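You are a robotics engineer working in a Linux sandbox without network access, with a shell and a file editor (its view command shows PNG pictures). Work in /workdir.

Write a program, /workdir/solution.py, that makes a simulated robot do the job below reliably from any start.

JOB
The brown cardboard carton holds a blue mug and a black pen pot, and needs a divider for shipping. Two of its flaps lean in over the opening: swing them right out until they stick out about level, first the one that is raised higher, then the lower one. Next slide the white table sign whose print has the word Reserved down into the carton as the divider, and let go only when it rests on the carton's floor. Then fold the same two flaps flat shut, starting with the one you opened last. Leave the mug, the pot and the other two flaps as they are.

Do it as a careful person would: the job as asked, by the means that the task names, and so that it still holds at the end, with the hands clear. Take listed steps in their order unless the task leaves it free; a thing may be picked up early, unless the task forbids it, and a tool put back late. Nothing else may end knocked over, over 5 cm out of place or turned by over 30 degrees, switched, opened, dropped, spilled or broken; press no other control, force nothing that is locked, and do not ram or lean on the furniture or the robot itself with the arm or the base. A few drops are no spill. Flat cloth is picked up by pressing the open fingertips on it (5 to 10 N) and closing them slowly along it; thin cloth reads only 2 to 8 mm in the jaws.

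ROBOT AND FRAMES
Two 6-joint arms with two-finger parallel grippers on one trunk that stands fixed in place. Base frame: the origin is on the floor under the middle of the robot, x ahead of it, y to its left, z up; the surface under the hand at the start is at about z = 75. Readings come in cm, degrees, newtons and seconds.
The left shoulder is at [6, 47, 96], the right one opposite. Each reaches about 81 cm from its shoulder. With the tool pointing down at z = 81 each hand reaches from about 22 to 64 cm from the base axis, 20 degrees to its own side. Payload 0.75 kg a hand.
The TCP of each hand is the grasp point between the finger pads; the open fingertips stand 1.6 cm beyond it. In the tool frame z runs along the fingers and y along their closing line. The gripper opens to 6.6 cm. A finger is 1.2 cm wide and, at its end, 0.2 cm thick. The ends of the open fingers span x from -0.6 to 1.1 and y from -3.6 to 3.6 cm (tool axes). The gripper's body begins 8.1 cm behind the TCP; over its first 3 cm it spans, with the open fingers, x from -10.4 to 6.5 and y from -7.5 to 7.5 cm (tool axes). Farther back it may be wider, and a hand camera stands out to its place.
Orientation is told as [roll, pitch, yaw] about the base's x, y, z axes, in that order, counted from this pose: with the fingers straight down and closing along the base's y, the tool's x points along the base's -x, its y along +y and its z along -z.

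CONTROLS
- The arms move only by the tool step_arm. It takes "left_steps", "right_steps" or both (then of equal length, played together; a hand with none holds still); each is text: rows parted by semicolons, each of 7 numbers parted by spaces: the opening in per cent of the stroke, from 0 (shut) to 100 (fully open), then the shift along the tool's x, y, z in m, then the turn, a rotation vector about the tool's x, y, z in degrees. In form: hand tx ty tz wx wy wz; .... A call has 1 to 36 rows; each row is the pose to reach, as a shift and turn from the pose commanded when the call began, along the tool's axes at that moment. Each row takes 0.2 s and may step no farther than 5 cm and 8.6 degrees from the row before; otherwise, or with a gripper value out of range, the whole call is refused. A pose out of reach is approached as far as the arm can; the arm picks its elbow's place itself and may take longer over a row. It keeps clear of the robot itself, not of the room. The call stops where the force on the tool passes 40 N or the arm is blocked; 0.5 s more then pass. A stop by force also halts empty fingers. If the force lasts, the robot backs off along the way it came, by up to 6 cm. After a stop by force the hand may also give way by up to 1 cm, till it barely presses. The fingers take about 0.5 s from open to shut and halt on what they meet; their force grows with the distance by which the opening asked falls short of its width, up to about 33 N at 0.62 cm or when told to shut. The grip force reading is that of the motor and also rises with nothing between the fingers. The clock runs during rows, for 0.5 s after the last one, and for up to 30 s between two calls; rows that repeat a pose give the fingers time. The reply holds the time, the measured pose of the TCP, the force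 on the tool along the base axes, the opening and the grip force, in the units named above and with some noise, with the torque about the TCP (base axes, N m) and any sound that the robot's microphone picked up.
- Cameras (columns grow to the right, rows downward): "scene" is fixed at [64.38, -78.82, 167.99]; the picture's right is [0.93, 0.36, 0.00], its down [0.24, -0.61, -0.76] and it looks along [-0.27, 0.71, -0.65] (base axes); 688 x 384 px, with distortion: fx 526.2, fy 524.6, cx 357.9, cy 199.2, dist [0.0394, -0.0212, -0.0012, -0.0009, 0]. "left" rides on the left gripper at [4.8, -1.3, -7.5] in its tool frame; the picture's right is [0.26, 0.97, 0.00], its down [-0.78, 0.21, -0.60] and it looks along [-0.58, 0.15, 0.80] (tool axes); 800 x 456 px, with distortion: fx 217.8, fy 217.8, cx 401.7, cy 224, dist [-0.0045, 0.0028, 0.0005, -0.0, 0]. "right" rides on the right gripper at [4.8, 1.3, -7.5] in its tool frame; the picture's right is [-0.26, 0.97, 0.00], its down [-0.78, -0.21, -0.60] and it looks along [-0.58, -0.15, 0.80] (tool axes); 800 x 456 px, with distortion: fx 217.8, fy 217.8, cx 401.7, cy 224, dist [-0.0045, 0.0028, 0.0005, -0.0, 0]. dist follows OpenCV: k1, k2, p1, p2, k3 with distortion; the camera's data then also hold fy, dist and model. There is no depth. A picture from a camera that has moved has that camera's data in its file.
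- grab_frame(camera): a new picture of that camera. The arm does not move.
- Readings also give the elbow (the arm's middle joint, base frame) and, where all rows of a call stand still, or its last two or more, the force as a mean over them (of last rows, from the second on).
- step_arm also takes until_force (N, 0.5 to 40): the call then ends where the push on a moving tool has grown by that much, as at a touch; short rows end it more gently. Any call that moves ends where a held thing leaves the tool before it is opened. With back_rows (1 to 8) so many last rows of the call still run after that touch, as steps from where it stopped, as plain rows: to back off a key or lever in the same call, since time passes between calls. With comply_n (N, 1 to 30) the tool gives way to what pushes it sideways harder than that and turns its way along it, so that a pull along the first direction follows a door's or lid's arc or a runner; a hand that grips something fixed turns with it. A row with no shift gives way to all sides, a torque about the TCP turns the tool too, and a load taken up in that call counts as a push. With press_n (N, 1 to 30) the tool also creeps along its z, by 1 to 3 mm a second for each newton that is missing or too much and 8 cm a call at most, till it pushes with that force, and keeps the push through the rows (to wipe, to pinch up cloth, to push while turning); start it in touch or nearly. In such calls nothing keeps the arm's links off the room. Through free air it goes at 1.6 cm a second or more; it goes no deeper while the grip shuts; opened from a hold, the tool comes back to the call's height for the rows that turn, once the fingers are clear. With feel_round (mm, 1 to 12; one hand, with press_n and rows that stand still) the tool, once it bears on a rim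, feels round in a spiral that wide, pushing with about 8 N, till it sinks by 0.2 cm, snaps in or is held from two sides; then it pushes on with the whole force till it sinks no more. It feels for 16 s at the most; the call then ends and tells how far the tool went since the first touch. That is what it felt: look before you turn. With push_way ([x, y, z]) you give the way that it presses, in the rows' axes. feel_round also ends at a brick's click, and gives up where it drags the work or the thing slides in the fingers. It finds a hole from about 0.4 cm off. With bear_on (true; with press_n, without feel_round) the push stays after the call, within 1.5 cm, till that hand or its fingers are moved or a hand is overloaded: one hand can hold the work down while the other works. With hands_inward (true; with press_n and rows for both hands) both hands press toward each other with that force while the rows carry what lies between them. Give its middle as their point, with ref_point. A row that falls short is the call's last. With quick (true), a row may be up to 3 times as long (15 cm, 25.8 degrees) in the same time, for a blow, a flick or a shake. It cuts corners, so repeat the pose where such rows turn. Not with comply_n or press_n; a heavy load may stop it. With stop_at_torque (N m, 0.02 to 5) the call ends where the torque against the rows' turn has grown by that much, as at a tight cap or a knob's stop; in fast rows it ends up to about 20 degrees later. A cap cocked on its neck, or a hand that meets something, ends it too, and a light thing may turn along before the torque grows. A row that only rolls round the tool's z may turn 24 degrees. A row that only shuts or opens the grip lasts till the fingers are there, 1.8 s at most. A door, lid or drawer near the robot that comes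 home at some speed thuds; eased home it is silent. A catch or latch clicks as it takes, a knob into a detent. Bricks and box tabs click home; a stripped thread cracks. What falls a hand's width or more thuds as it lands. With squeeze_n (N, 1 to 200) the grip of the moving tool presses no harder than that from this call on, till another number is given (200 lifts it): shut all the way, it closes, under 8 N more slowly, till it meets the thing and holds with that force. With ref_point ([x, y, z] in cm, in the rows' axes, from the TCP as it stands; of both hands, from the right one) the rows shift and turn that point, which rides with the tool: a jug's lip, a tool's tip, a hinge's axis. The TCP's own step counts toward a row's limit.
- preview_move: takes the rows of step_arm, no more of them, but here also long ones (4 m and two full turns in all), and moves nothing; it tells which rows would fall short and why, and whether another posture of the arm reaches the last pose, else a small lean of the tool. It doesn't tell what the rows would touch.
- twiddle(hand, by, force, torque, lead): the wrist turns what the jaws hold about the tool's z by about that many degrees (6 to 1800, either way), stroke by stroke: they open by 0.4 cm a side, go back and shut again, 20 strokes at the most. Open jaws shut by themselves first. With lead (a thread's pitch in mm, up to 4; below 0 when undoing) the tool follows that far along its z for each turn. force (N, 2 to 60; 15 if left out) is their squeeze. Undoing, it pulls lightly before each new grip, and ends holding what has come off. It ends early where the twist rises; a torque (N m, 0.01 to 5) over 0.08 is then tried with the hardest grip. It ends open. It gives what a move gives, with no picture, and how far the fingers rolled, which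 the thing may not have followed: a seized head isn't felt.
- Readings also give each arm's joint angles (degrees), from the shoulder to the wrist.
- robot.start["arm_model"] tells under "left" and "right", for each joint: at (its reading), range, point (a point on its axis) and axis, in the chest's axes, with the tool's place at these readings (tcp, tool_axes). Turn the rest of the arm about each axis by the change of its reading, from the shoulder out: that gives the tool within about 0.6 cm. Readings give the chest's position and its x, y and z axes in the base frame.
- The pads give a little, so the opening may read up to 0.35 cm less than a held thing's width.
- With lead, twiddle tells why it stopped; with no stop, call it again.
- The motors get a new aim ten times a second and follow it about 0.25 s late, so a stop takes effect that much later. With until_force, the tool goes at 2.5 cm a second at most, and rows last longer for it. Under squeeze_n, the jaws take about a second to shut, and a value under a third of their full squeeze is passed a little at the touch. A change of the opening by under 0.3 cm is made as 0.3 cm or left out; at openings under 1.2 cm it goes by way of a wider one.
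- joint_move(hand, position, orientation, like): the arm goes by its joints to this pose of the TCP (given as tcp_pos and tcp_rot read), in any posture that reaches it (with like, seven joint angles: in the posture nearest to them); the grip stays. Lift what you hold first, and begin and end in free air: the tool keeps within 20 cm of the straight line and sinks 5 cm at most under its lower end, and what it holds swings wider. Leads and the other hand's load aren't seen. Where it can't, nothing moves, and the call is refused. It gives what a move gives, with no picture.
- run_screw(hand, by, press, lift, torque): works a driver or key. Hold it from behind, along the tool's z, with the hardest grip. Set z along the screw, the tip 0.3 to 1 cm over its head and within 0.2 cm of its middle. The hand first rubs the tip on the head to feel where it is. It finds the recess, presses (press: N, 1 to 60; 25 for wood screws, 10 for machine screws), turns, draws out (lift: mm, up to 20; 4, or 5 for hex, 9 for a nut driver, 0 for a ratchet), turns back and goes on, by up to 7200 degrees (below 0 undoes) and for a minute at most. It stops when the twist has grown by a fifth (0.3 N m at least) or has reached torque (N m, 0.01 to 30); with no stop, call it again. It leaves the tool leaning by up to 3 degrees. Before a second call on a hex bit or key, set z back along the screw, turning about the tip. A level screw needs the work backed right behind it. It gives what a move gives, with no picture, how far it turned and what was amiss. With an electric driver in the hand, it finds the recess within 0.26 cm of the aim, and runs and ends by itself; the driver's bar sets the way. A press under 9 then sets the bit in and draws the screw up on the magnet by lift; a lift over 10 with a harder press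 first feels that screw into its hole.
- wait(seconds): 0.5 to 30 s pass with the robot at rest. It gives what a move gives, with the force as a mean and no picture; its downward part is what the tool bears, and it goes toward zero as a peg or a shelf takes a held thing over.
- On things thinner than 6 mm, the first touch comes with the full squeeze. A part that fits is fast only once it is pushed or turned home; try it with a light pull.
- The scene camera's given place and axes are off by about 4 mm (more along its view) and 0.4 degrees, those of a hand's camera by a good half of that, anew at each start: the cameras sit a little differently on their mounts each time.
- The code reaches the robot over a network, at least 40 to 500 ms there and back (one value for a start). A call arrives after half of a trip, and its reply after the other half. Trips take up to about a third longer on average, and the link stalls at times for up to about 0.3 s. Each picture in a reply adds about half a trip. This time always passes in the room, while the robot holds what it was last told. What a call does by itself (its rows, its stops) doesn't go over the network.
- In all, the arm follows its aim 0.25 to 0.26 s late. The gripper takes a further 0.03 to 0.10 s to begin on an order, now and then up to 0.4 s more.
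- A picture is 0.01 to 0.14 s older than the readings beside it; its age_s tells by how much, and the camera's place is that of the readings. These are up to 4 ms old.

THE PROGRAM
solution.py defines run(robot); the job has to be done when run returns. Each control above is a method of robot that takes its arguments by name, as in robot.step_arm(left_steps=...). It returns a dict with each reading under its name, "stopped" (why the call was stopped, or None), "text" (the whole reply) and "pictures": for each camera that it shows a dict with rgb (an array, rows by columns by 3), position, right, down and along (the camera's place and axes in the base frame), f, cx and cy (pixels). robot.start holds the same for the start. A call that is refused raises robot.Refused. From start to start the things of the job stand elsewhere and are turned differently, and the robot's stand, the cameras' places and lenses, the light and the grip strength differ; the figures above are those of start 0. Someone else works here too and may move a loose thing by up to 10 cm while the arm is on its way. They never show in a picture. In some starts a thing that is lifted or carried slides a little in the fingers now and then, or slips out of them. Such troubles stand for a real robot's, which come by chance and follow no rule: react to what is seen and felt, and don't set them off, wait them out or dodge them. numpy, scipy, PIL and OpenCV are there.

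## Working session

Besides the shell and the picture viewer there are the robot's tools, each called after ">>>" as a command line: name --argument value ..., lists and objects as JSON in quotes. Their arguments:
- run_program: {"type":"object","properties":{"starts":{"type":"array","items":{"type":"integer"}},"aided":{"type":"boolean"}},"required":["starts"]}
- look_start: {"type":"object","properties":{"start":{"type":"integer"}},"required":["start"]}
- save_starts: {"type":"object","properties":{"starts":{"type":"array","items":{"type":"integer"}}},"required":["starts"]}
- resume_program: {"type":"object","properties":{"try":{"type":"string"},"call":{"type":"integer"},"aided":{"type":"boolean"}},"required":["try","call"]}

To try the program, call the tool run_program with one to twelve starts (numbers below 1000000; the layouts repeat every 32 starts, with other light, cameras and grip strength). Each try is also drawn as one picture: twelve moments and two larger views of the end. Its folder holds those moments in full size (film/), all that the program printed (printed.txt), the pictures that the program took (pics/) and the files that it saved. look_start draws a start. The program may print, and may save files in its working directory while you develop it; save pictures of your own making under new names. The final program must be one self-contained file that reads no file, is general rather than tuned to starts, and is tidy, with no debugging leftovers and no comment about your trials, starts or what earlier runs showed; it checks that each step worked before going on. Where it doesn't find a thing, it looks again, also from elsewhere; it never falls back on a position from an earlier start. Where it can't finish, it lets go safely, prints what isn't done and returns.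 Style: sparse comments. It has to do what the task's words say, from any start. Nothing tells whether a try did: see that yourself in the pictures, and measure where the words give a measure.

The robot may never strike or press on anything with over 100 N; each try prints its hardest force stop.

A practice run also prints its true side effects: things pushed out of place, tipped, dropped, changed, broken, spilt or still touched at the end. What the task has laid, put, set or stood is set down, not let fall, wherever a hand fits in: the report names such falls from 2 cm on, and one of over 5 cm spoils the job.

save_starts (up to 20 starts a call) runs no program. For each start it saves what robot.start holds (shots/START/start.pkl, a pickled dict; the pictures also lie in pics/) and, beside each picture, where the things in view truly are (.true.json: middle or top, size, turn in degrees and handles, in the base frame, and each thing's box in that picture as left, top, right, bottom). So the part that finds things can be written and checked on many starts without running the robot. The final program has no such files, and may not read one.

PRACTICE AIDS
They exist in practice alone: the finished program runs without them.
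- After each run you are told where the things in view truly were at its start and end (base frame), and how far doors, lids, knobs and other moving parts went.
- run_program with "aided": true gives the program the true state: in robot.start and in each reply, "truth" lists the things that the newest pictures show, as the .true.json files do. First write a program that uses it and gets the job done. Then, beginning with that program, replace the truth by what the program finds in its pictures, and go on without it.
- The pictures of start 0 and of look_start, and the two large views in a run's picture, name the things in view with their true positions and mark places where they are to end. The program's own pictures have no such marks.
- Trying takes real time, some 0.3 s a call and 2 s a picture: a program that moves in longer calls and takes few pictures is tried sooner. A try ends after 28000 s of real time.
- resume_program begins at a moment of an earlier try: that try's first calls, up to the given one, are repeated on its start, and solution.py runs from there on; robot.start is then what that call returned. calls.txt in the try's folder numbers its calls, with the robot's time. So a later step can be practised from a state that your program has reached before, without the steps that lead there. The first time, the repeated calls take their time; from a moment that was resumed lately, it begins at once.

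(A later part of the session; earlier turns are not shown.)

View /workdir/pics/m0.png

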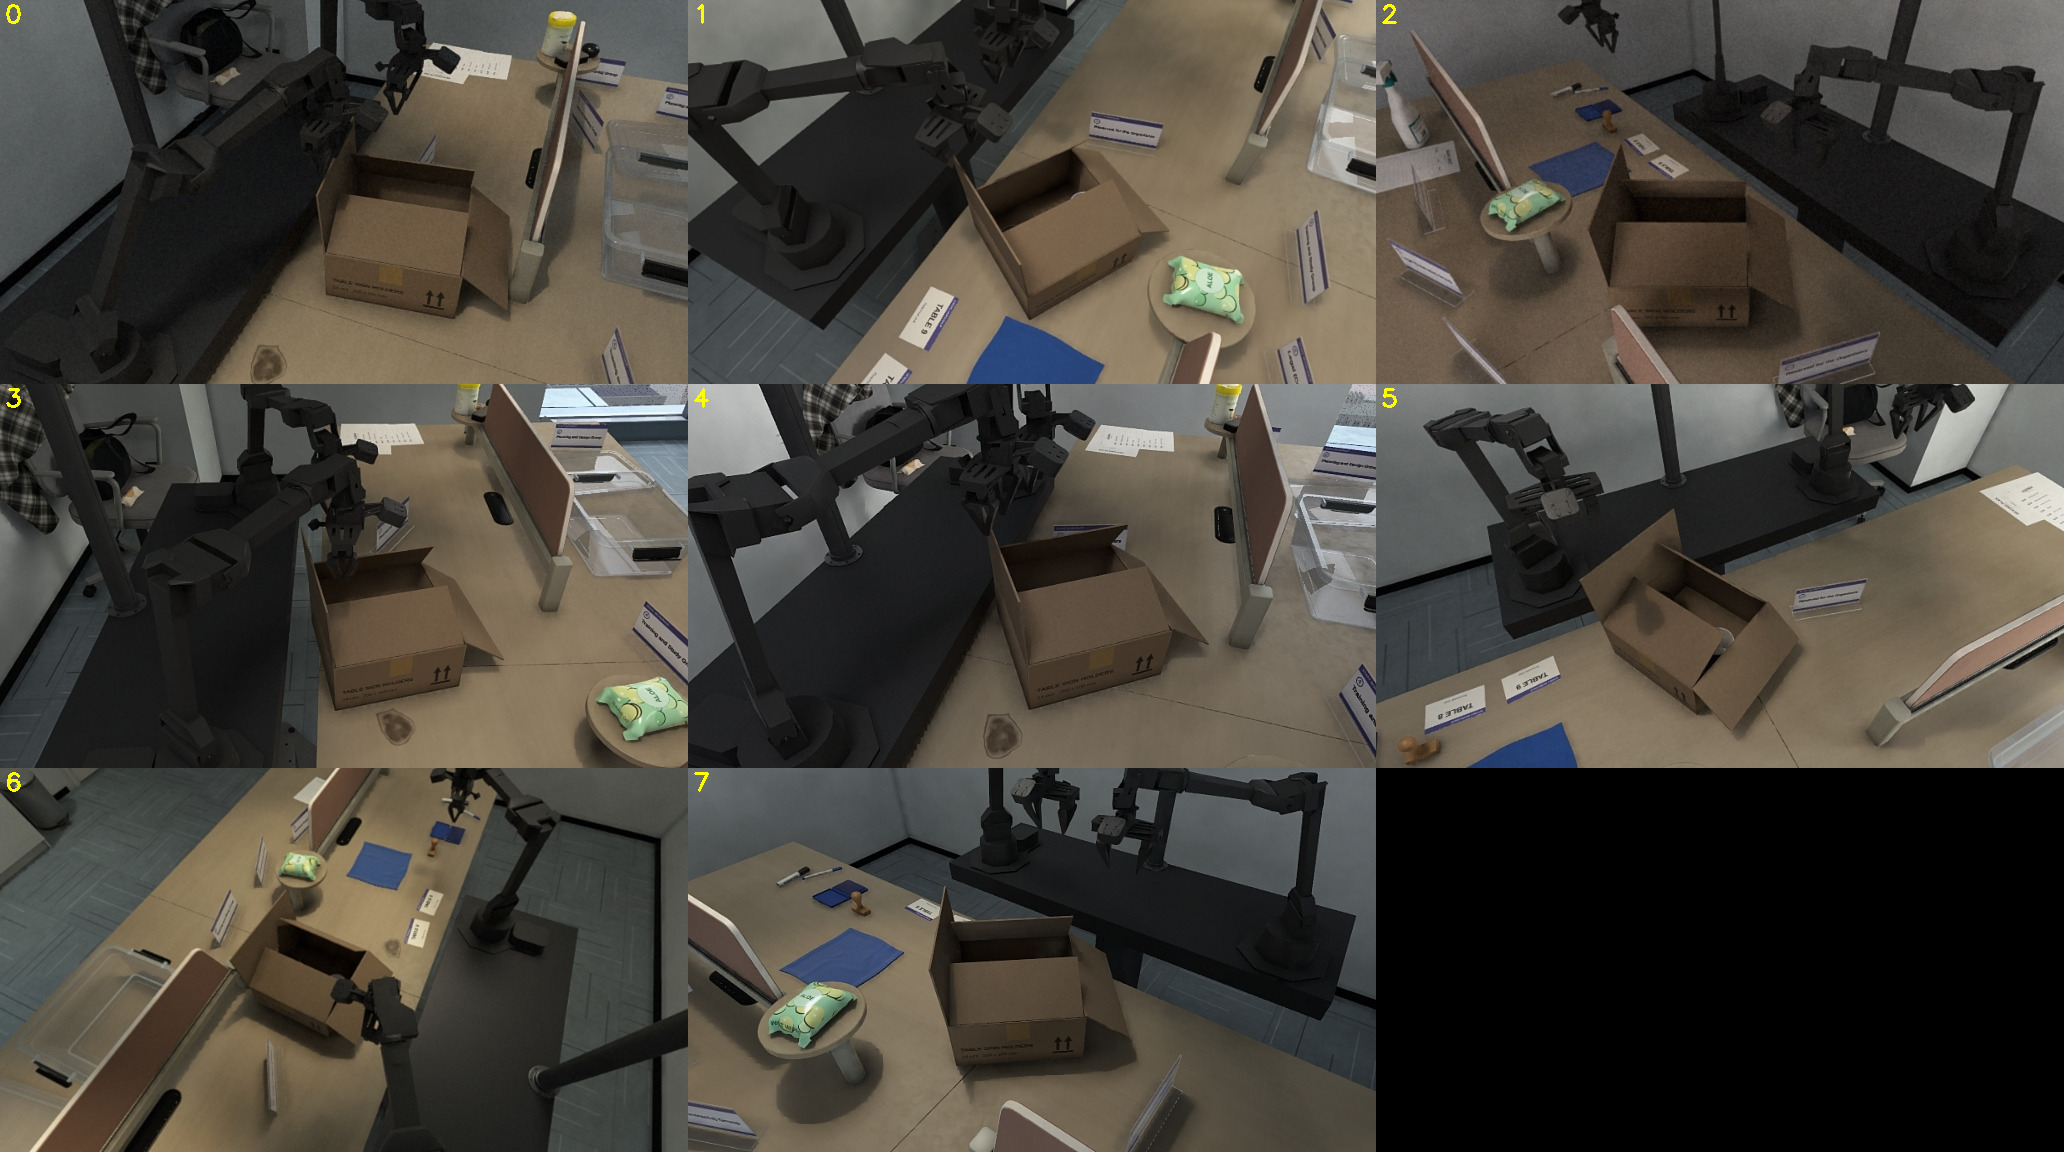

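View /workdir/pics/m1.png

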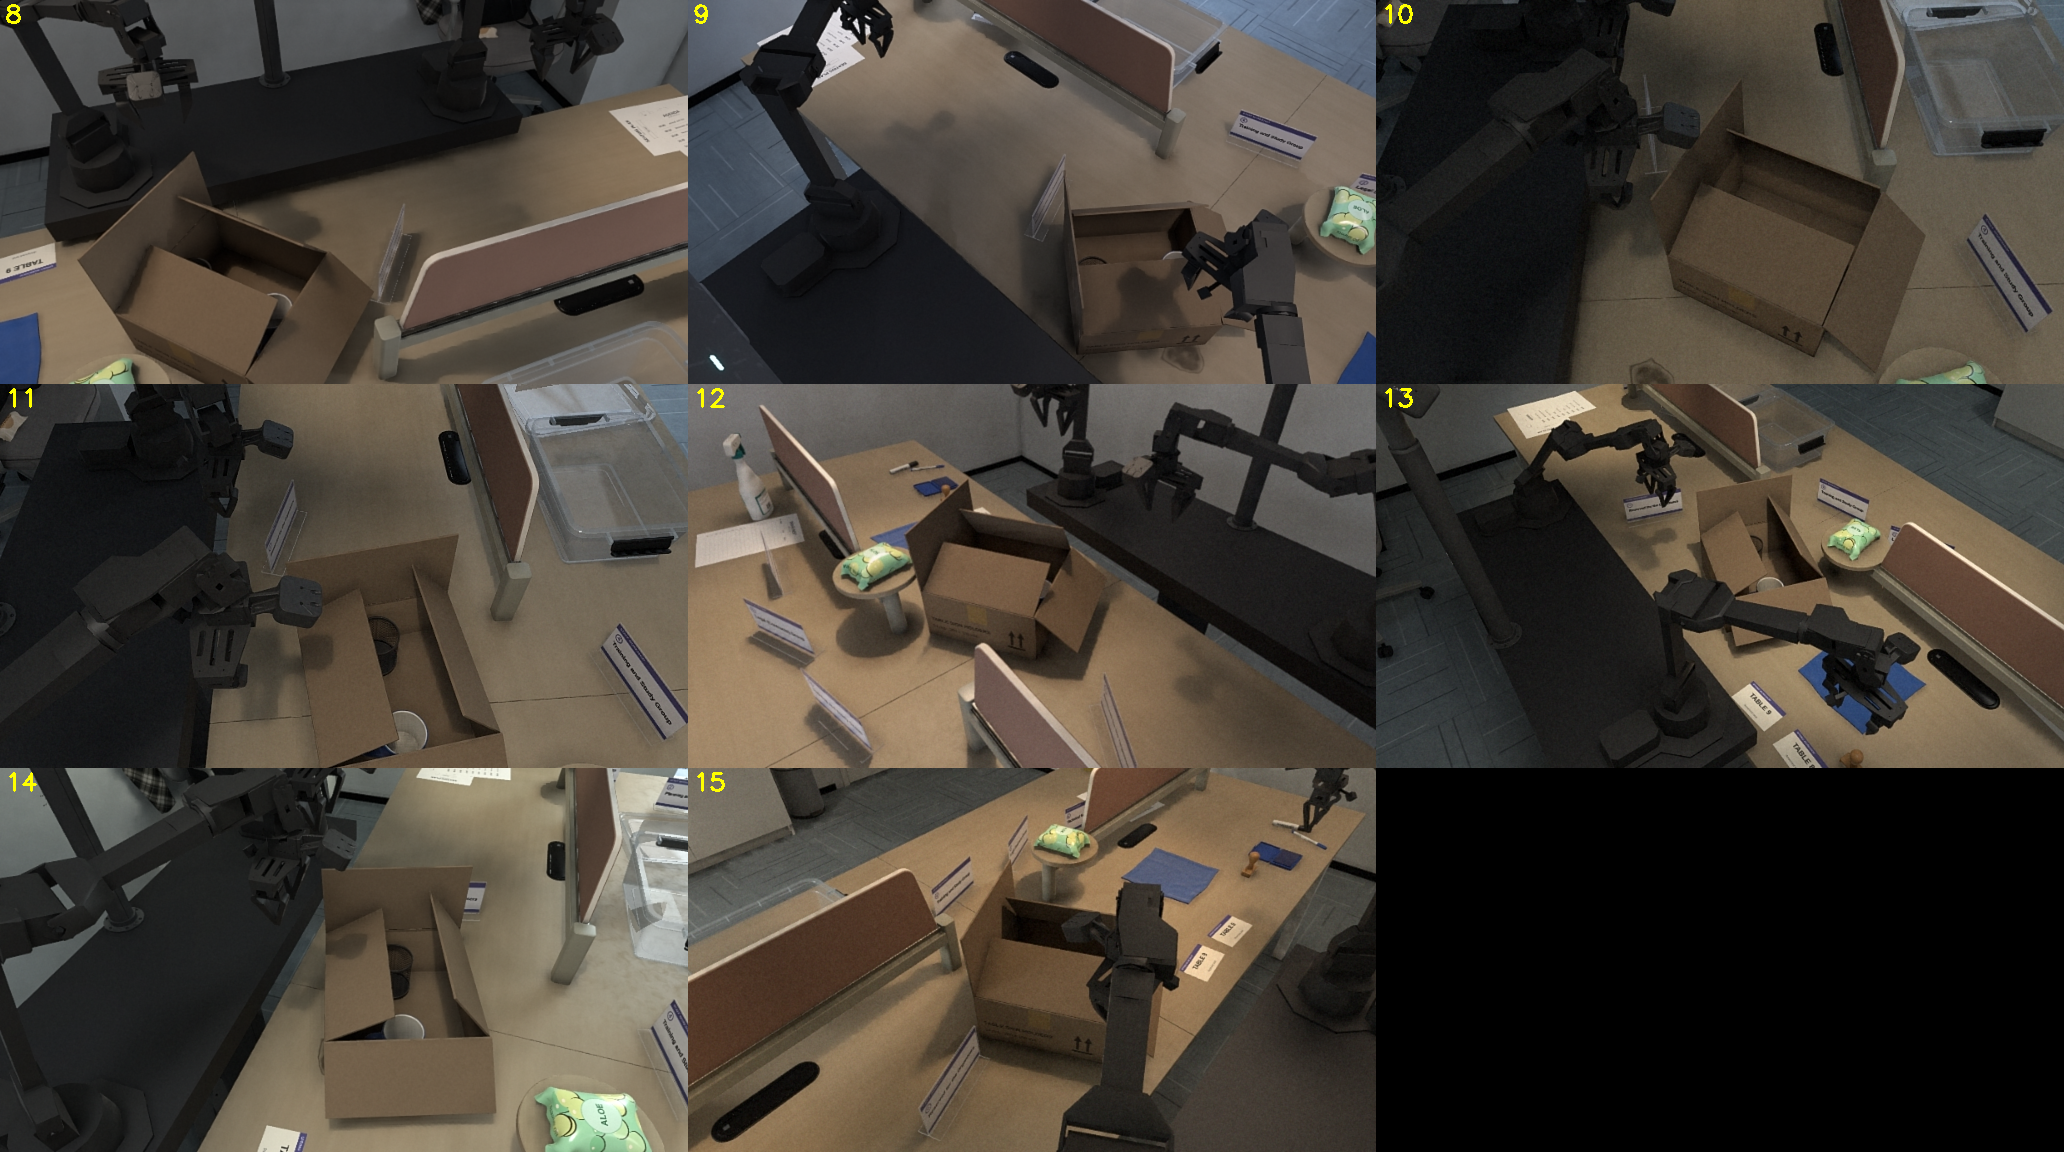

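View /workdir/pics/m2.png

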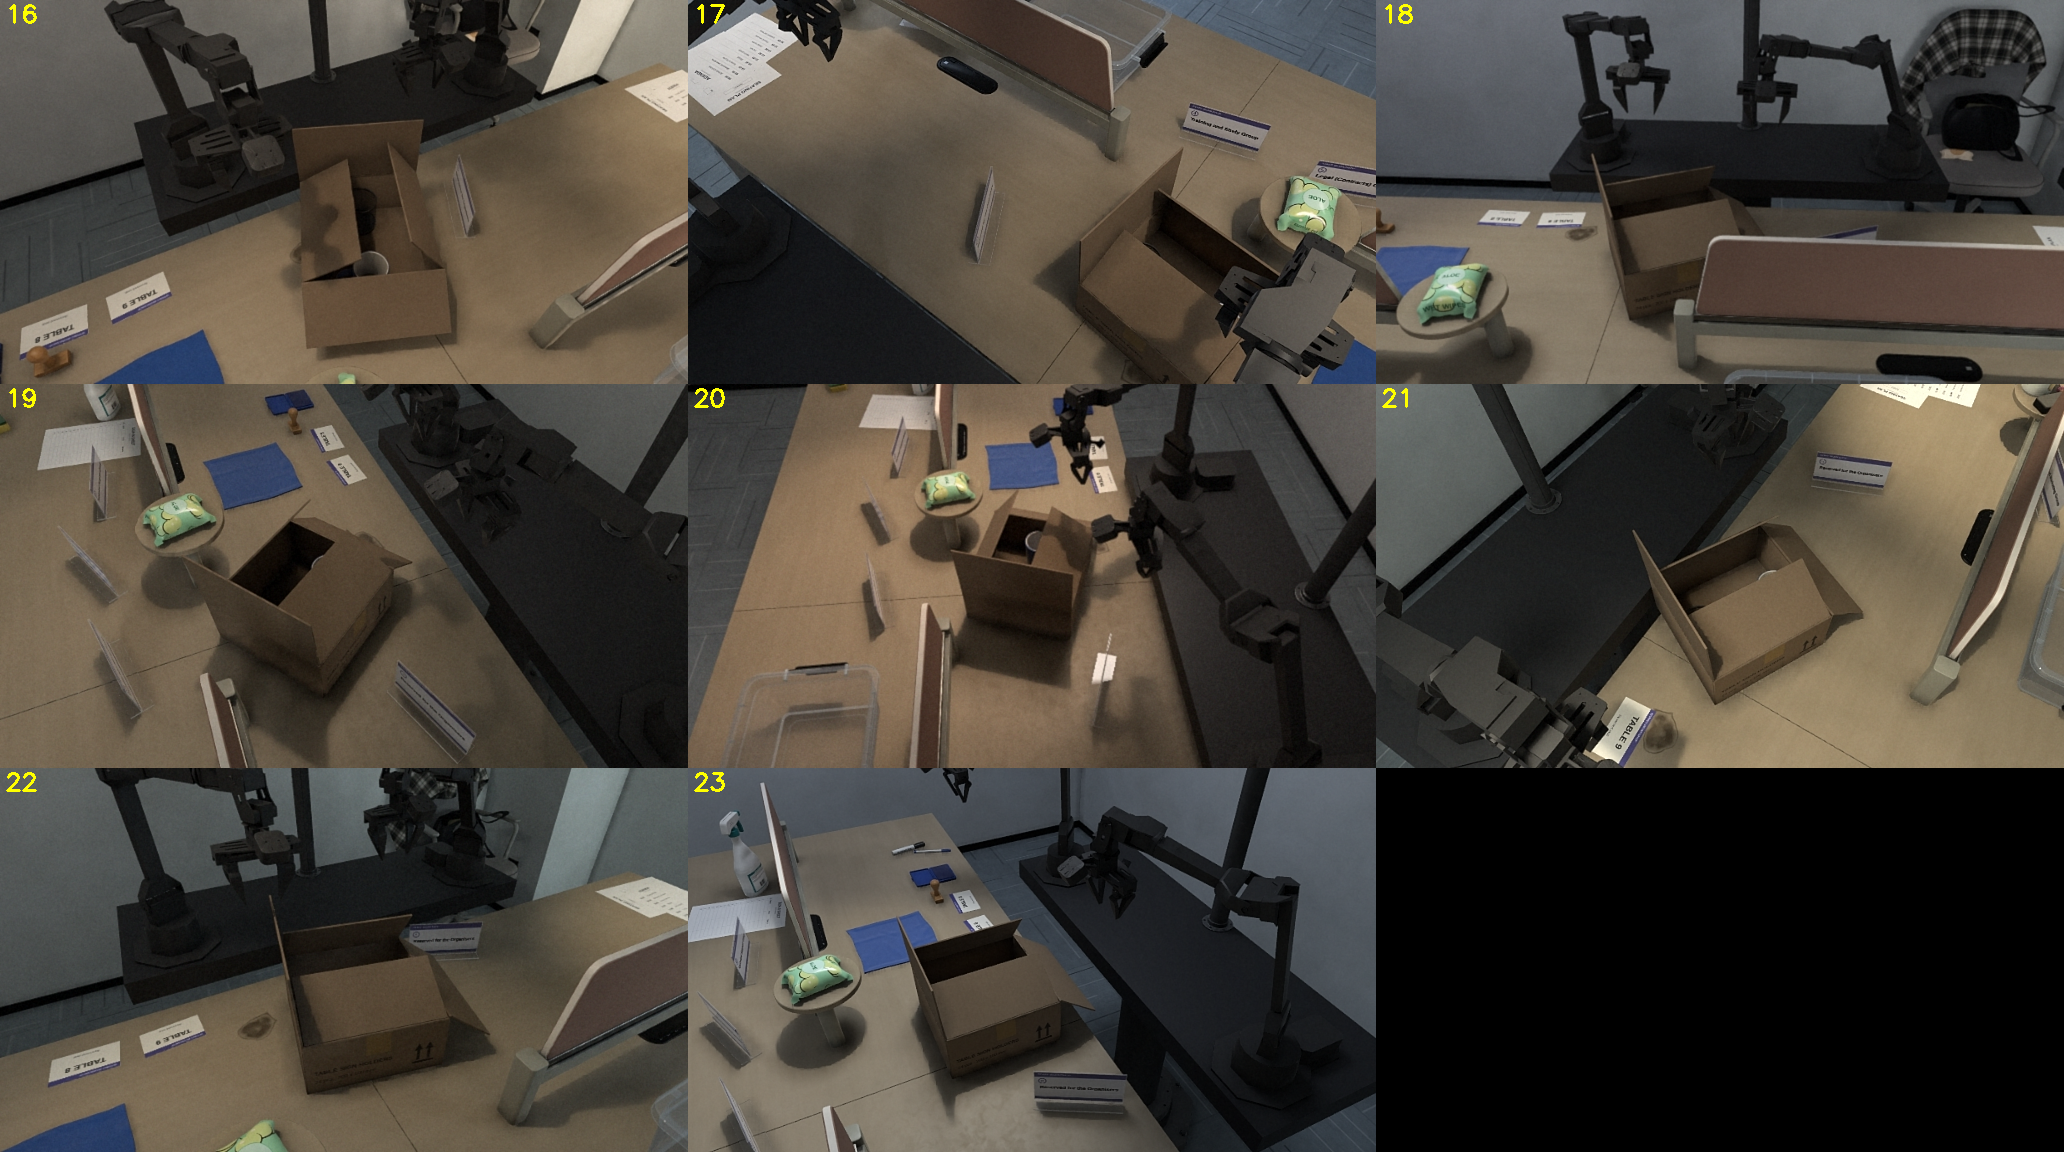

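View /workdir/pics/m3.png

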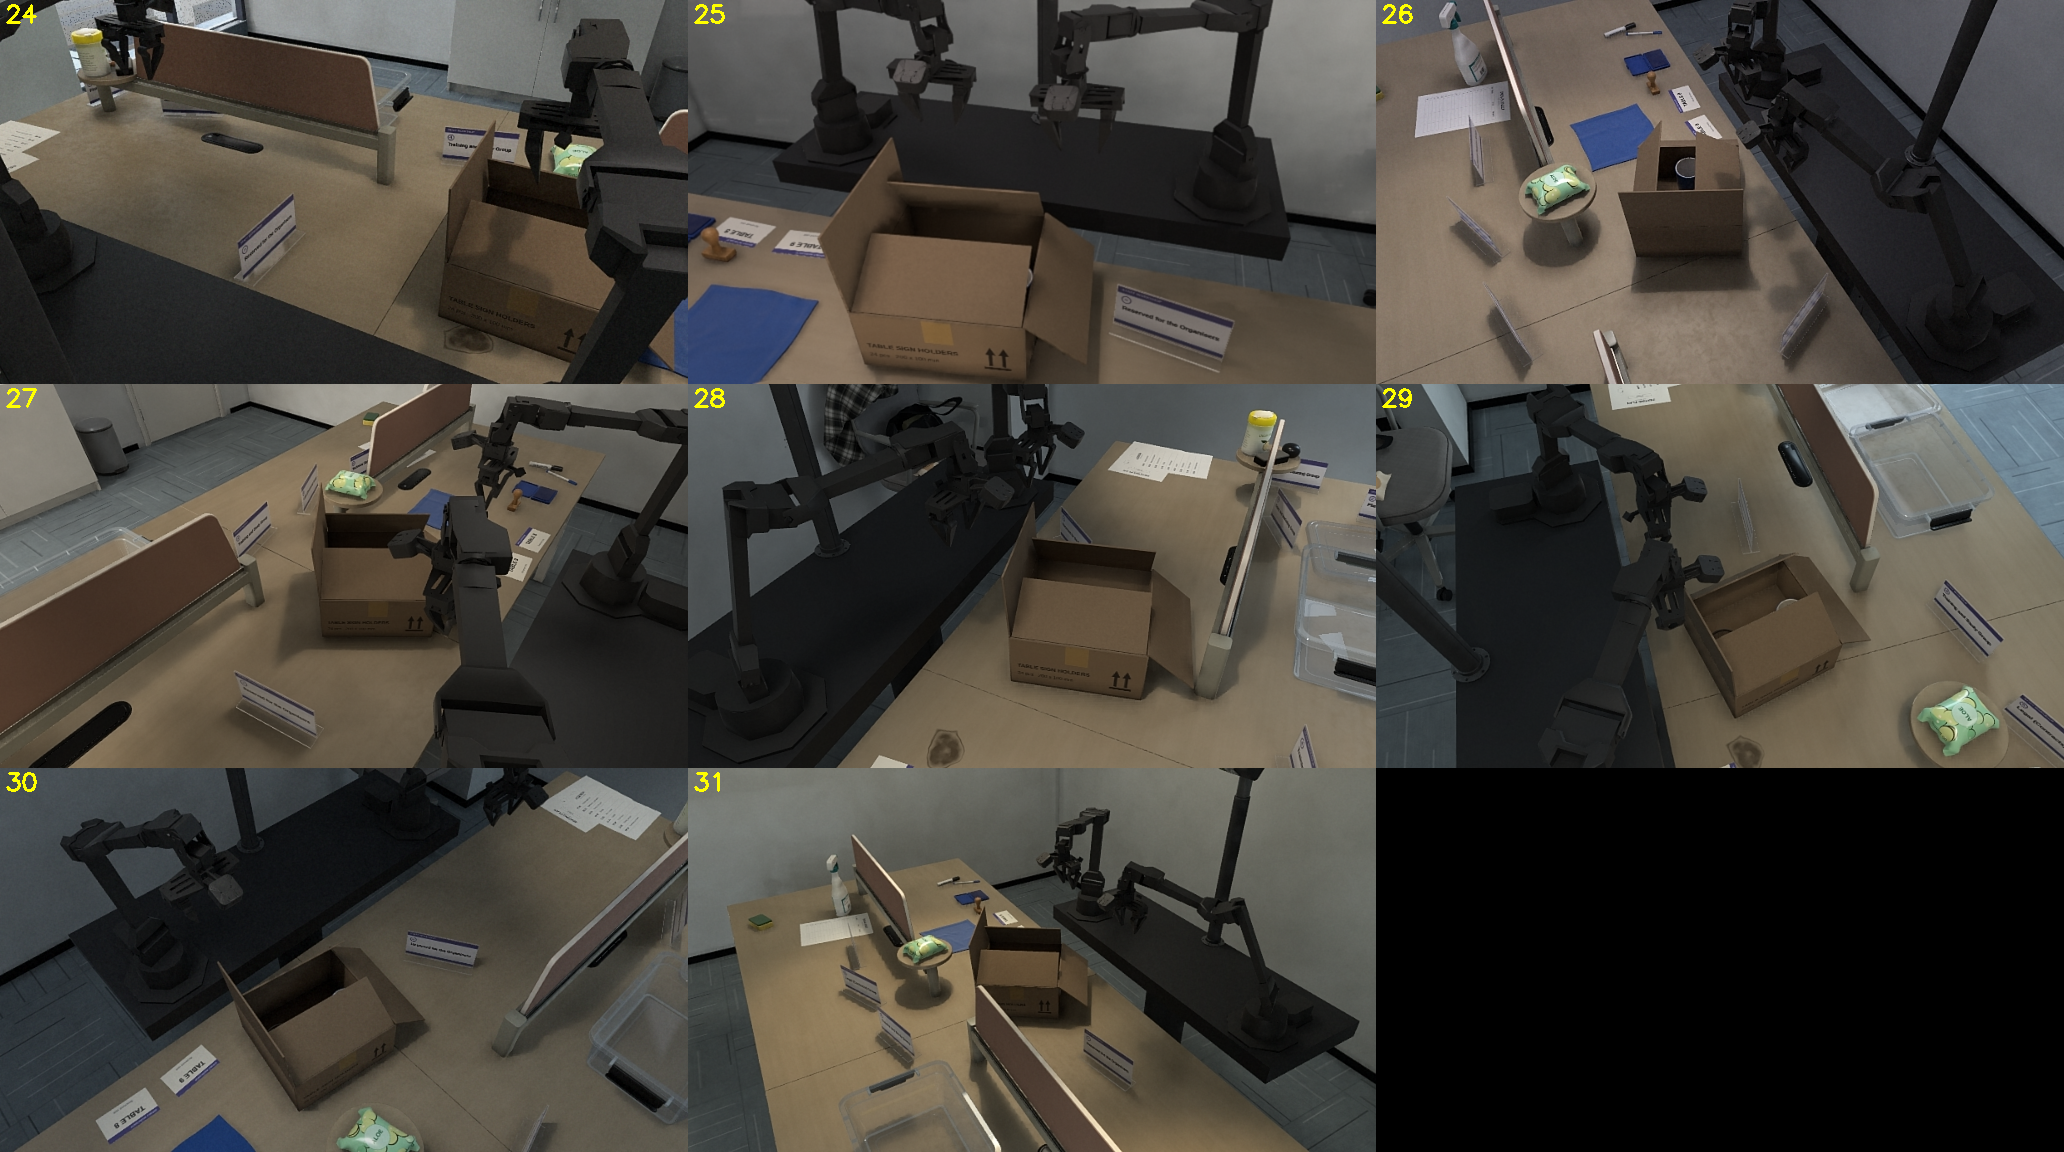

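```bash
mkdir -p /workdir/dev; cd /workdir; cat > dev/base.py <<'E'
import time
import numpy as np
import cv2
from scipy.spatial.transform import Rotation as Rot

R0 = np.diag([-1.0, 1.0, -1.0])
UP = np.array([0.0, 0.0, 1.0])
def unit(v):
    v = np.asarray(v, float)
    return v / np.linalg.norm(v)
def turn(axis, deg):
    return Rot.from_rotvec(unit(axis) * np.radians(deg)).as_matrix()
def from_rpy(rpy):
    return Rot.from_euler('xyz', rpy, degrees=True).as_matrix() @ R0
def to_rpy(R):
    return Rot.from_matrix(R @ R0).as_euler('xyz', degrees=True)
def rotvec(R):
    return Rot.from_matrix(R).as_rotvec(degrees=True)
def frame(z, y):
    z = unit(z); y = unit(y - z * np.dot(y, z))
    return np.column_stack([np.cross(y, z), y, z])

class Hand:
    def __init__(s, robot, side):
        s.robot, s.side = robot, side
        s.read(robot.start)
        s.cp, s.cR = s.p.copy(), s.R.copy()
        s.grip = 100
    def read(s, r):
        s.last = r
        s.p = np.array(r[s.side + '_tcp_pos']); s.R = from_rpy(r[s.side + '_tcp_rot'])
        s.q = np.array(r[s.side + '_joint angles']); s.F = np.array(r[s.side + '_contact_force'])
        s.w = r[s.side + '_width']
    def go(s, poses, grip=None, step=3.0, ang=7.0, hold=0, **kw):
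        if grip is not None: s.grip = grip
        seq = []; p0, Ra = s.cp, s.cR
        for p, R in poses:
            p = np.asarray(p, float); rv = rotvec(Ra.T @ R)
            n = max(1, int(np.ceil(max(np.linalg.norm(p - p0) / step, np.linalg.norm(rv) / ang))))
            for k in range(1, n + 1):
                seq.append((p0 + (p - p0) * k / n, Ra @ Rot.from_rotvec(rv * k / n, degrees=True).as_matrix()))
            p0, Ra = p, R
        seq += [seq[-1]] * hold
        while seq:
            part, seq = seq[:36], seq[36:]
            rows = ';'.join('%.1f %.5f %.5f %.5f %.3f %.3f %.3f' % (s.grip, *(s.cR.T @ (p - s.cp) / 100), *rotvec(s.cR.T @ R)) for p, R in part)
            r = s.robot.step_arm(**{s.side + '_steps': rows}, **kw)
            s.read(r)
            s.cp, s.cR = part[-1]
            if r['stopped']:
                print('STOPPED', r['stopped'])
                s.cp, s.cR = s.p.copy(), s.R.copy()
                break
        return r
    def jump(s, p, R, **kw):
        r = s.robot.joint_move(hand=s.side, position=[float(v) for v in p], orientation=[float(v) for v in to_rpy(R)], **kw)
        s.read(r); s.cp, s.cR = np.array(p, float), R
        return r
    def show(s, tag=''):
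        print(tag, s.side, 't', s.last['t'], 'p', np.round(s.p, 1), 'err', np.round(s.p - s.cp, 2), np.round(rotvec(s.R @ s.cR.T), 1), 'F', s.F, 'w', s.w, flaps(s.last))
def truth(r):
    return {t['name']: t for t in r.get('truth', [])}
def flaps(r):
    t = truth(r)
    return {k[7:-5]: v['now'] for k, v in t.items() if 'flap' in k}, t.get('open carton', {}).get('centre')
E
cat > dev/e1.py <<'E'
def run(robot):
    T = truth(robot.start)
    c = np.array(T['open carton']['centre']); c[2] = 0
    yaw = T['open carton']['yaw']
    X = turn(UP, yaw)[:, 0]; Y = turn(UP, yaw)[:, 1]
    L, Rh = Hand(robot, 'left'), Hand(robot, 'right')
    r = Rh.go([(Rh.cp + [0, -25, 5], Rh.cR)], grip=0)
    print(r['text']); print(r.keys(), r['pictures'].keys())
    for h, out, a0, a1 in ((L, -Y, -50, 100), (Rh, Y, -76, 70)):
        hinge = c + out * 14.35 + UP * 88.5 - X * 2
        def pt(a, rad): return hinge + rad * (out * np.sin(np.radians(a)) + UP * np.cos(np.radians(a)))
        R = frame(-UP, Y if Y[1] > 0 else -Y)
        def P(a, rad): return (pt(a, rad) + UP * 1.6, R)
        s = P(a0, 14.5 if a0 < -60 else 13.5)[0]
        h.go([(np.r_[s[:2], 107], R)], grip=0); h.show('above')
        h.go([(s, R)]); h.show('in')
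        for a in range(a0 + 15, a1 + 15, 15):
            a = min(a, a1)
            h.go([P(a, 11)], step=1.5); h.show('a=%d' % a)
        h.go([(h.cp + UP * 15, R)]); h.show('up')
        r = robot.wait(seconds=5); r = robot.grab_frame(camera='scene'); print(flaps(r))
        h.go([(np.array([30, 35 if h is L else -35, 112.]), R)]); h.show('home')
E
cat dev/base.py dev/e1.py > solution.py
```

```text
(no output)
```

>>> run_program --starts '[0]' --aided true

```text
start 0: the program ran to its end; ended at 58 s after 33 calls; force stops 0; side effects: none; picture: runs/004_start0/film.png
truly, at the start (base frame, cm): carton near flap middle [40.8, 15.9, 94.0], turned to -35.1 degrees (shut -90.0, open 104.0); carton far flap middle [43.4, -2.7, 91.9], turned to -60.2 degrees (shut -90.0, open 72.0); table sign middle [38.5, 36.3, 80.4], turned -94.0 degrees; carton wall flap middle [27.8, 3.6, 96.6], turned to 3.0 degrees (shut -90.0, open 3.0); pen pot middle [32.8, 4.3, 80.3], turned -172.0 degrees; open carton middle [42.2, 5.6, 82.0], turned -172.0 degrees; mug middle [51.9, 5.1, 80.1], turned -82.0 degrees; carton room flap middle [61.2, 8.3, 85.0], turned to 128.2 degrees (shut -90.0, open 128.0)
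truly, at the end (base frame, cm): carton near flap middle [39.3, 26.4, 87.5], turned to 98.0 degrees (shut -90.0, open 104.0); carton far flap middle [43.4, -2.7, 91.8], turned to -60.5 degrees (shut -90.0, open 72.0); table sign middle [38.5, 36.3, 80.4], turned -94.0 degrees; carton wall flap middle [27.8, 3.6, 96.6], turned to 3.0 degrees (shut -90.0, open 3.0); place card middle [20.0, -48.8, 75.1], turned -85.0 degrees; place card middle [20.0, -65.8, 75.1], turned -92.0 degrees
truly, parts that move: carton near flap turns from -90 (shut) to 104 (open) degrees: -35.1 at the start, -35.1 to 98 on the way, 98 at the end; carton far flap turns from -90 (shut) to 72 (open) degrees: -60.2 at the start, -60.5 to -60.2 on the way, -60.5 at the end; carton wall flap turns from -90 (shut) to 3 (open) degrees: 3 at the start, 3 to 3 on the way, 3 at the end; carton room flap turns from -90 (shut) to 128 (open) degrees: 128.2 at the start, 128.2 to 128.4 on the way, 128.4 at the end; right cable flap turns from 0 (shut) to 100 (open) degrees: -0 at the start, -0 to -0 on the way, -0 at the end
[ 0.2  0.2 -3.2] F [ -8.3 -10.7  -5.1] w 0.0 ({'near': 98.0, 'far': -60.5, 'wall': 3.0, 'room': 128.4}, [42.2, 5.6, 82.0])
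in right t 33.7 p [38.2 -8.1 94.9] err [ -6.07 -13.72   1.26] [-1.   1.3 -3.3] F [17.  18.9  3.5] w 0.0 ({'near': 98.0, 'far': -60.5, 'wall': 3.0, 'room': 128.4}, [42.2, 5.6, 82.0])
a=-61 right t 35.5 p [ 38.4 -12.4  96.6] err [ -6.4  -13.59   1.13] [-0.9  1.3 -3.1] F [16.9 18.5  3.4] w 0.0 ({'near': 98.0, 'far': -60.5, 'wall': 3.0, 'room': 128.4}, [42.2, 5.6, 82.0])
a=-46 right t 36.9 p [ 38.6 -13.9  98.8] err [ -6.47 -13.38   1.06] [-0.6  1.  -3.1] F [13.4 14.3  0.9] w 0.0 ({'near': 98.0, 'far': -60.5, 'wall': 3.0, 'room': 128.4}, [42.2, 5.6, 82.0])
a=-31 right t 38.1 p [ 38.8 -16.1 100.7] err [ -6.54 -13.37   1.14] [-0.4  0.9 -3.1] F [15.4 14.8  3.8] w 0.0 ({'near': 98.0, 'far': -60.5, 'wall': 3.0, 'room': 128.4}, [42.2, 5.6, 82.0])
a=-16 right t 39.4 p [ 39.2 -18.8 102. ] err [ -6.6  -13.44   1.3 ] [-0.3  0.9 -3.1] F [15.  14.7  4. ] w 0.0 ({'near': 98.0, 'far': -60.5, 'wall': 3.0, 'room': 128.4}, [42.2, 5.6, 82.0])
a=-1 right t 40.6 p [ 39.3 -21.8 102.6] err [ -6.83 -13.61   1.46] [-0.4  1.2 -3. ] F [15.9 13.   5.1] w 0.0 ({'near': 98.0, 'far': -60.5, 'wall': 3.0, 'room': 128.4}, [42.2, 5.6, 82.0])
a=14 right t 41.9 p [ 39.6 -24.6 102.2] err [ -6.94 -13.63   1.48] [-0.4  1.2 -3. ] F [16.9 12.1  5.7] w 0.0 ({'near': 98.0, 'far': -60.5, 'wall': 3.0, 'room': 128.4}, [42.2, 5.6, 82.0])
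a=29 right t 43.2 p [ 39.8 -27.2 101.2] err [ -7.08 -13.59   1.49] [-0.2  1.1 -3. ] F [15.2 10.1  5.2] w 0.0 ({'near': 98.0, 'far': -60.5, 'wall': 3.0, 'room': 128.4}, [42.2, 5.6, 82.0])
a=44 right t 44.4 p [ 40.  -29.6  99.5] err [ -7.24 -13.67   1.53] [-0.1  1.1 -3. ] F [15.5  8.4  3.8] w 0.0 ({'near': 98.0, 'far': -60.5, 'wall': 3.0}, [42.2, 5.6, 82.0])
a=59 right t 45.7 p [ 40.1 -31.2  97.4] err [ -7.43 -13.57   1.66] [-0.   1.2 -3. ] F [16.7  8.3  2.5] w 0.0 ({'near': 98.0, 'far': -60.5, 'wall': 3.0}, [42.2, 5.6, 82.0])
a=70 right t 46.9 p [ 40.1 -32.3  95.8] err [ -7.56 -13.69   1.9 ] [ 0.1  0.9 -3. ] F [13.9  7.   2.9] w 0.0 ({'near': 98.0, 'far': -60.5, 'wall': 3.0}, [42.2, 5.6, 82.0])
up right t 48.8 p [ 40.1 -32.6 110.2] err [ -7.53 -13.99   1.32] [ 0.1  1.1 -3. ] F [ -6.   -1.8 -10.1] w 0.0 ({'near': 98.0, 'far': -60.5, 'wall': 3.0}, None)
({'near': 98.0, 'far': -60.5, 'wall': 3.0}, None)
home right t 57.8 p [ 21.9 -48.1 114.2] err [ -8.07 -13.07   2.2 ] [ 0.8 -0.1 -3. ] F [8.9 0.9 8.2] w 0.0 ({'near': 98.0, 'far': -60.5, 'wall': 3.0}, None)
```

```bash
cd /workdir; head -c 7000 runs/004_start0/printed.txt; ls runs/004_start0 runs/004_start0/pics | head -30; head -c 1500 runs/004_start0/calls.txt
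```

```text
t: 2.6
left_tcp_pos: [35.51, 22.22, 107.62]
left_tcp_rot: [0.5, 0.4, 0.0]
left_contact_force: [-2.1, 1.7, -2.3]
left_ft_torque: [0.04, -0.04, 0.02]
left_width: 6.6
left_gripper_force: 0.0
left_joint angles: [40.1, 5.6, 0.0, 79.9, -0.1, 95.1, 40.0]
left_elbow: [12.8, 41.3, 125.29]
right_tcp_pos: [29.0, -28.62, 112.25]
right_tcp_rot: [-0.4, 0.5, 0.1]
right_contact_force: [10.8, 9.4, 8.9]
right_ft_torque: [0.2, -0.28, -0.01]
right_width: 0.0
right_gripper_force: 25.3
right_joint angles: [38.6, -10.8, 0.0, 90.0, 0.0, 101.5, 38.5]
right_elbow: [6.2, -46.91, 126.6]
right joints allow a turn about the tool's z of: [130.0, -210.0]
chest position: [0.01, -0.0, 96.0]
chest axes: [[1.0, 0.0, 0.0], [0.0, 1.0, 0.0], [0.0, 0.0, 1.0]]
dict_keys(['stopped', 'text', 't', 'left_tcp_pos', 'left_tcp_rot', 'left_contact_force', 'left_ft_torque', 'left_width', 'left_gripper_force', 'left_joint angles', 'left_elbow', 'right_tcp_pos', 'right_tcp_rot', 'right_contact_force', 'right_ft_torque', 'right_width', 'right_gripper_force', 'right_joint angles', 'right_elbow', "right joints allow a turn about the tool's z of", 'chest position', 'chest axes', 'truth', 'pictures']) dict_keys([])
above left t 4.7 p [ 43.1  10.7 107.3] err [-0.5   0.84  0.27] [-0.2 -0.3 -0.4] F [-11.4  11.4  -6.2] w 0.0 ({'near': -35.1, 'far': -60.2, 'wall': 3.0, 'room': 128.2}, [42.2, 5.6, 82.0])
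in left t 6.2 p [43.2 10.6 97.4] err [-0.42  0.78 -1.4 ] [ 1.2  1.2 -0.3] F [ 22.3 -20.6   5.9] w 0.0 ({'near': -35.1, 'far': -60.2, 'wall': 3.0, 'room': 128.2}, [42.2, 5.6, 82.0])
a=-35 left t 7.6 p [42.6 14.3 97.9] err [-0.51  0.48 -1.19] [ 1.   1.  -0.5] F [ 17.4 -16.7   4.2] w 0.0 ({'near': -14.3, 'far': -60.3, 'wall': 3.0, 'room': 128.2}, [42.2, 5.6, 82.0])
a=-20 left t 8.9 p [42.4 16.8 99.3] err [-0.36  0.47 -1.17] [ 0.9  1.  -0.4] F [ 16.2 -15.    4.4] w 0.0 ({'near': -4.8, 'far': -60.3, 'wall': 3.0, 'room': 128.2}, [42.2, 5.6, 82.0])
a=-5 left t 10.1 p [ 41.9  19.6 100. ] err [-0.42  0.48 -1.03] [ 0.8  1.  -0.4] F [ 16.  -14.2   4.9] w 0.0 ({'near': 5.7, 'far': -60.3, 'wall': 3.0, 'room': 128.2}, [42.2, 5.6, 82.0])
a=10 left t 11.4 p [ 41.6  22.5 100.1] err [-0.3   0.5  -0.86] [ 0.7  1.  -0.4] F [ 14.9 -11.9   3.5] w 0.0 ({'near': 17.1, 'far': -60.3, 'wall': 3.0, 'room': 128.3}, [42.2, 5.6, 82.0])
a=25 left t 12.7 p [41.2 25.2 99.2] err [-0.36  0.47 -0.82] [ 0.6  1.  -0.4] F [ 15.3 -11.2   2.1] w 0.0 ({'near': 31.0, 'far': -60.4, 'wall': 3.0, 'room': 128.3}, [42.2, 5.6, 82.0])
a=40 left t 13.9 p [40.8 27.6 97.9] err [-0.36  0.48 -0.63] [ 0.5  1.  -0.4] F [14.9 -8.8  2.6] w 0.0 ({'near': 45.6, 'far': -60.4, 'wall': 3.0, 'room': 128.3}, [42.2, 5.6, 82.0])
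a=55 left t 15.2 p [40.6 29.6 95.7] err [-0.3   0.56 -0.67] [ 0.4  1.1 -0.4] F [14.6 -8.5  1.1] w 0.0 ({'near': 60.7, 'far': -60.4, 'wall': 3.0, 'room': 128.3, 'able': -0.0}, [42.2, 5.6, 82.0])
a=70 left t 16.5 p [40.4 30.9 93.5] err [-0.35  0.61 -0.38] [ 0.1  0.7 -0.4] F [12.1 -6.3  1.5] w 0.0 ({'near': 73.8, 'far': -60.4, 'wall': 3.0, 'room': 128.3, 'able': -0.0}, [42.2, 5.6, 82.0])
a=85 left t 17.7 p [40.4 31.4 91.6] err [-0.26  0.51  0.58] [-0.5 -0.7 -0.5] F [ 2.5 -2.4  7.2] w 0.0 ({'near': 83.3, 'far': -60.4, 'wall': 3.0, 'room': 128.4, 'able': -0.0}, [42.2, 5.6, 82.0])
a=100 left t 19.0 p [40.5 31.4 88.8] err [-0.16  0.61  0.62] [-0.5 -0.7 -0.4] F [ 2.2 -2.4  6.6] w 0.0 ({'near': 97.4, 'far': -60.5, 'room': 128.4, 'wall': 3.0, 'able': -0.0}, [42.2, 5.6, 82.0])
up left t 20.8 p [ 40.3  31.6 102. ] err [-0.38  0.75 -1.18] [ 0.2  1.2 -0.4] F [ 0.4 -1.2 -9.4] w 0.0 ({'near': 98.0, 'far': -60.5, 'wall': 3.0, 'room': 128.4}, [42.2, 5.6, 82.0])
({'near': 98.0, 'far': -60.5, 'wall': 3.0, 'room': 128.4}, [42.2, 5.6, 82.0])
home left t 29.1 p [ 30.2  35.8 111.8] err [ 0.17  0.81 -0.25] [-0.3 -0.  -0.4] F [10.5 -4.7  5.4] w 0.0 ({'near': 98.0, 'far': -60.5, 'wall': 3.0}, None)
above right t 31.7 p [ 38.1  -8.2 109.7] err [ -6.11 -13.84   2.66] [ 0.2  0.2 -3.2] F [ -8.3 -10.7  -5.1] w 0.0 ({'near': 98.0, 'far': -60.5, 'wall': 3.0, 'room': 128.4}, [42.2, 5.6, 82.0])
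in right t 33.7 p [38.2 -8.1 94.9] err [ -6.07 -13.72   1.26] [-1.   1.3 -3.3] F [17.  18.9  3.5] w 0.0 ({'near': 98.0, 'far': -60.5, 'wall': 3.0, 'room': 128.4}, [42.2, 5.6, 82.0])
a=-61 right t 35.5 p [ 38.4 -12.4  96.6] err [ -6.4  -13.59   1.13] [-0.9  1.3 -3.1] F [16.9 18.5  3.4] w 0.0 ({'near': 98.0, 'far': -60.5, 'wall': 3.0, 'room': 128.4}, [42.2, 5.6, 82.0])
a=-46 right t 36.9 p [ 38.6 -13.9  98.8] err [ -6.47 -13.38   1.06] [-0.6  1.  -3.1] F [13.4 14.3  0.9] w 0.0 ({'near': 98.0, 'far': -60.5, 'wall': 3.0, 'room': 128.4}, [42.2, 5.6, 82.0])
a=-31 right t 38.1 p [ 38.8 -16.1 100.7] err [ -6.54 -13.37   1.14] [-0.4  0.9 -3.1] F [15.4 14.8  3.8] w 0.0 ({'near': 98.0, 'far': -60.5, 'wall': 3.0, 'room': 128.4}, [42.2, 5.6, 82.0])
a=-16 right t 39.4 p [ 39.2 -18.8 102. ] err [ -6.6  -13.44   1.3 ] [-0.3  0.9 -3.1] F [15.  14.7  4. ] w 0.0 ({'near': 98.0, 'far': -60.5, 'wall': 3.0, 'room': 128.4}, [42.2, 5.6, 82.0])
a=-1 right t 40.6 p [ 39.3 -21.8 102.6] err [ -6.83 -13.61   1.46] [-0.4  1.2 -3. ] F [15.9 13.   5.1] w 0.0 ({'near': 98.0, 'far': -60.5, 'wall': 3.0, 'room': 128.4}, [42.2, 5.6, 82.0])
a=14 right t 41.9 p [ 39.6 -24.6 102.2] err [ -6.94 -13.63   1.48] [-0.4  1.2 -3. ] F [16.9 12.1  5.7] w 0.0 ({'near': 98.0, 'far': -60.5, 'wall': 3.0, 'room': 128.4}, [42.2, 5.6, 82.0])
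a=29 right t 43.2 p [ 39.8 -27.2 101.2] err [ -7.08 -13.59   1.49] [-0.2  1.1 -3. ] F [15.2 10.1  5.2] w 0.0 ({'near': 98.0, 'far': -60.5, 'wall': 3.0, 'room': 128.4}, [42.2, 5.6, 82.0])
a=44 right t 44.4 p [ 40.  -29.6  99.5] err [ -7.24 -13.67   1.53] [-0.1  1.1 -3. ] F [15.5  8.4  3.8] w 0.0 ({'near': 98.0, 'far': -60.5, 'wall': 3.0}, [42.2, 5.6, 82.0])
a=59 right t 45.7 p [ 40.1 -31.2  97.4] err [ -7.43 -13.57   1.66] [-0.   1.2 -3. ] F [16.7  8.3  2.5] w 0.0 ({'near': 98.0, 'far': -60.5, 'wall': 3.0}, [42.2, 5.6, 82.0])
a=70 right t 46.9 p [ 40.1 -32.3  95.8] err [ -7.56 -13.69   1.9 ] [ 0.1  0.9 -3. ] F [13.9  7.   2.9] w 0.0 ({'near': 98.0, 'far': -60.5, 'wall': 3.0}, [42.2, 5.6, 82.0])
up right t 48.8 p [ 40.1 -32.6 110.2] err [ -7.53 -13.99   1.32] [ 0.1  1.1 -3. ] F [ -6.   -1.8 -10.1] w 0.0 ({'near': 98.0, 'far': -60.5, 'wall': 3.0}, None)
({'near': 98.0, 'far': -60.5, 'wall': 3.0}, None)
home right t 57.8 p [ 21.9 -48.1 114.2] err [ -8.07 -13.07   2.2 ] [ 0.8 -0.1 -3. ] F [8.9 0.9 8.2] w 0.0 ({'near': 98.0, 'far': -60.5, 'wall': 3.0}, None)
runs/004_start0:
calls.txt
film
film.png
pics
printed.txt
solution.py

runs/004_start0/pics:
000_left.json
000_left.png
000_right.json
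000_right.png
000_scene.json
000_scene.png
020_scene.json
020_scene.png
040_scene.json
040_scene.png
1 2.6 s step_arm
2 4.7 s step_arm
3 6.2 s step_arm
4 7.6 s step_arm
5 8.9 s step_arm
6 10.1 s step_arm
7 11.4 s step_arm
8 12.7 s step_arm
9 13.9 s step_arm
10 15.2 s step_arm
11 16.5 s step_arm
12 17.7 s step_arm
13 19.0 s step_arm
14 20.8 s step_arm
15 26.7 s wait
16 27.1 s grab_frame
17 29.1 s step_arm
18 31.7 s step_arm
19 33.7 s step_arm
20 35.5 s step_arm
21 36.9 s step_arm
22 38.1 s step_arm
23 39.4 s step_arm
24 40.6 s step_arm
25 41.9 s step_arm
26 43.2 s step_arm
27 44.4 s step_arm
28 45.7 s step_arm
29 46.9 s step_arm
30 48.8 s step_arm
31 54.6 s wait
32 55.0 s grab_frame
33 57.8 s step_arm
```

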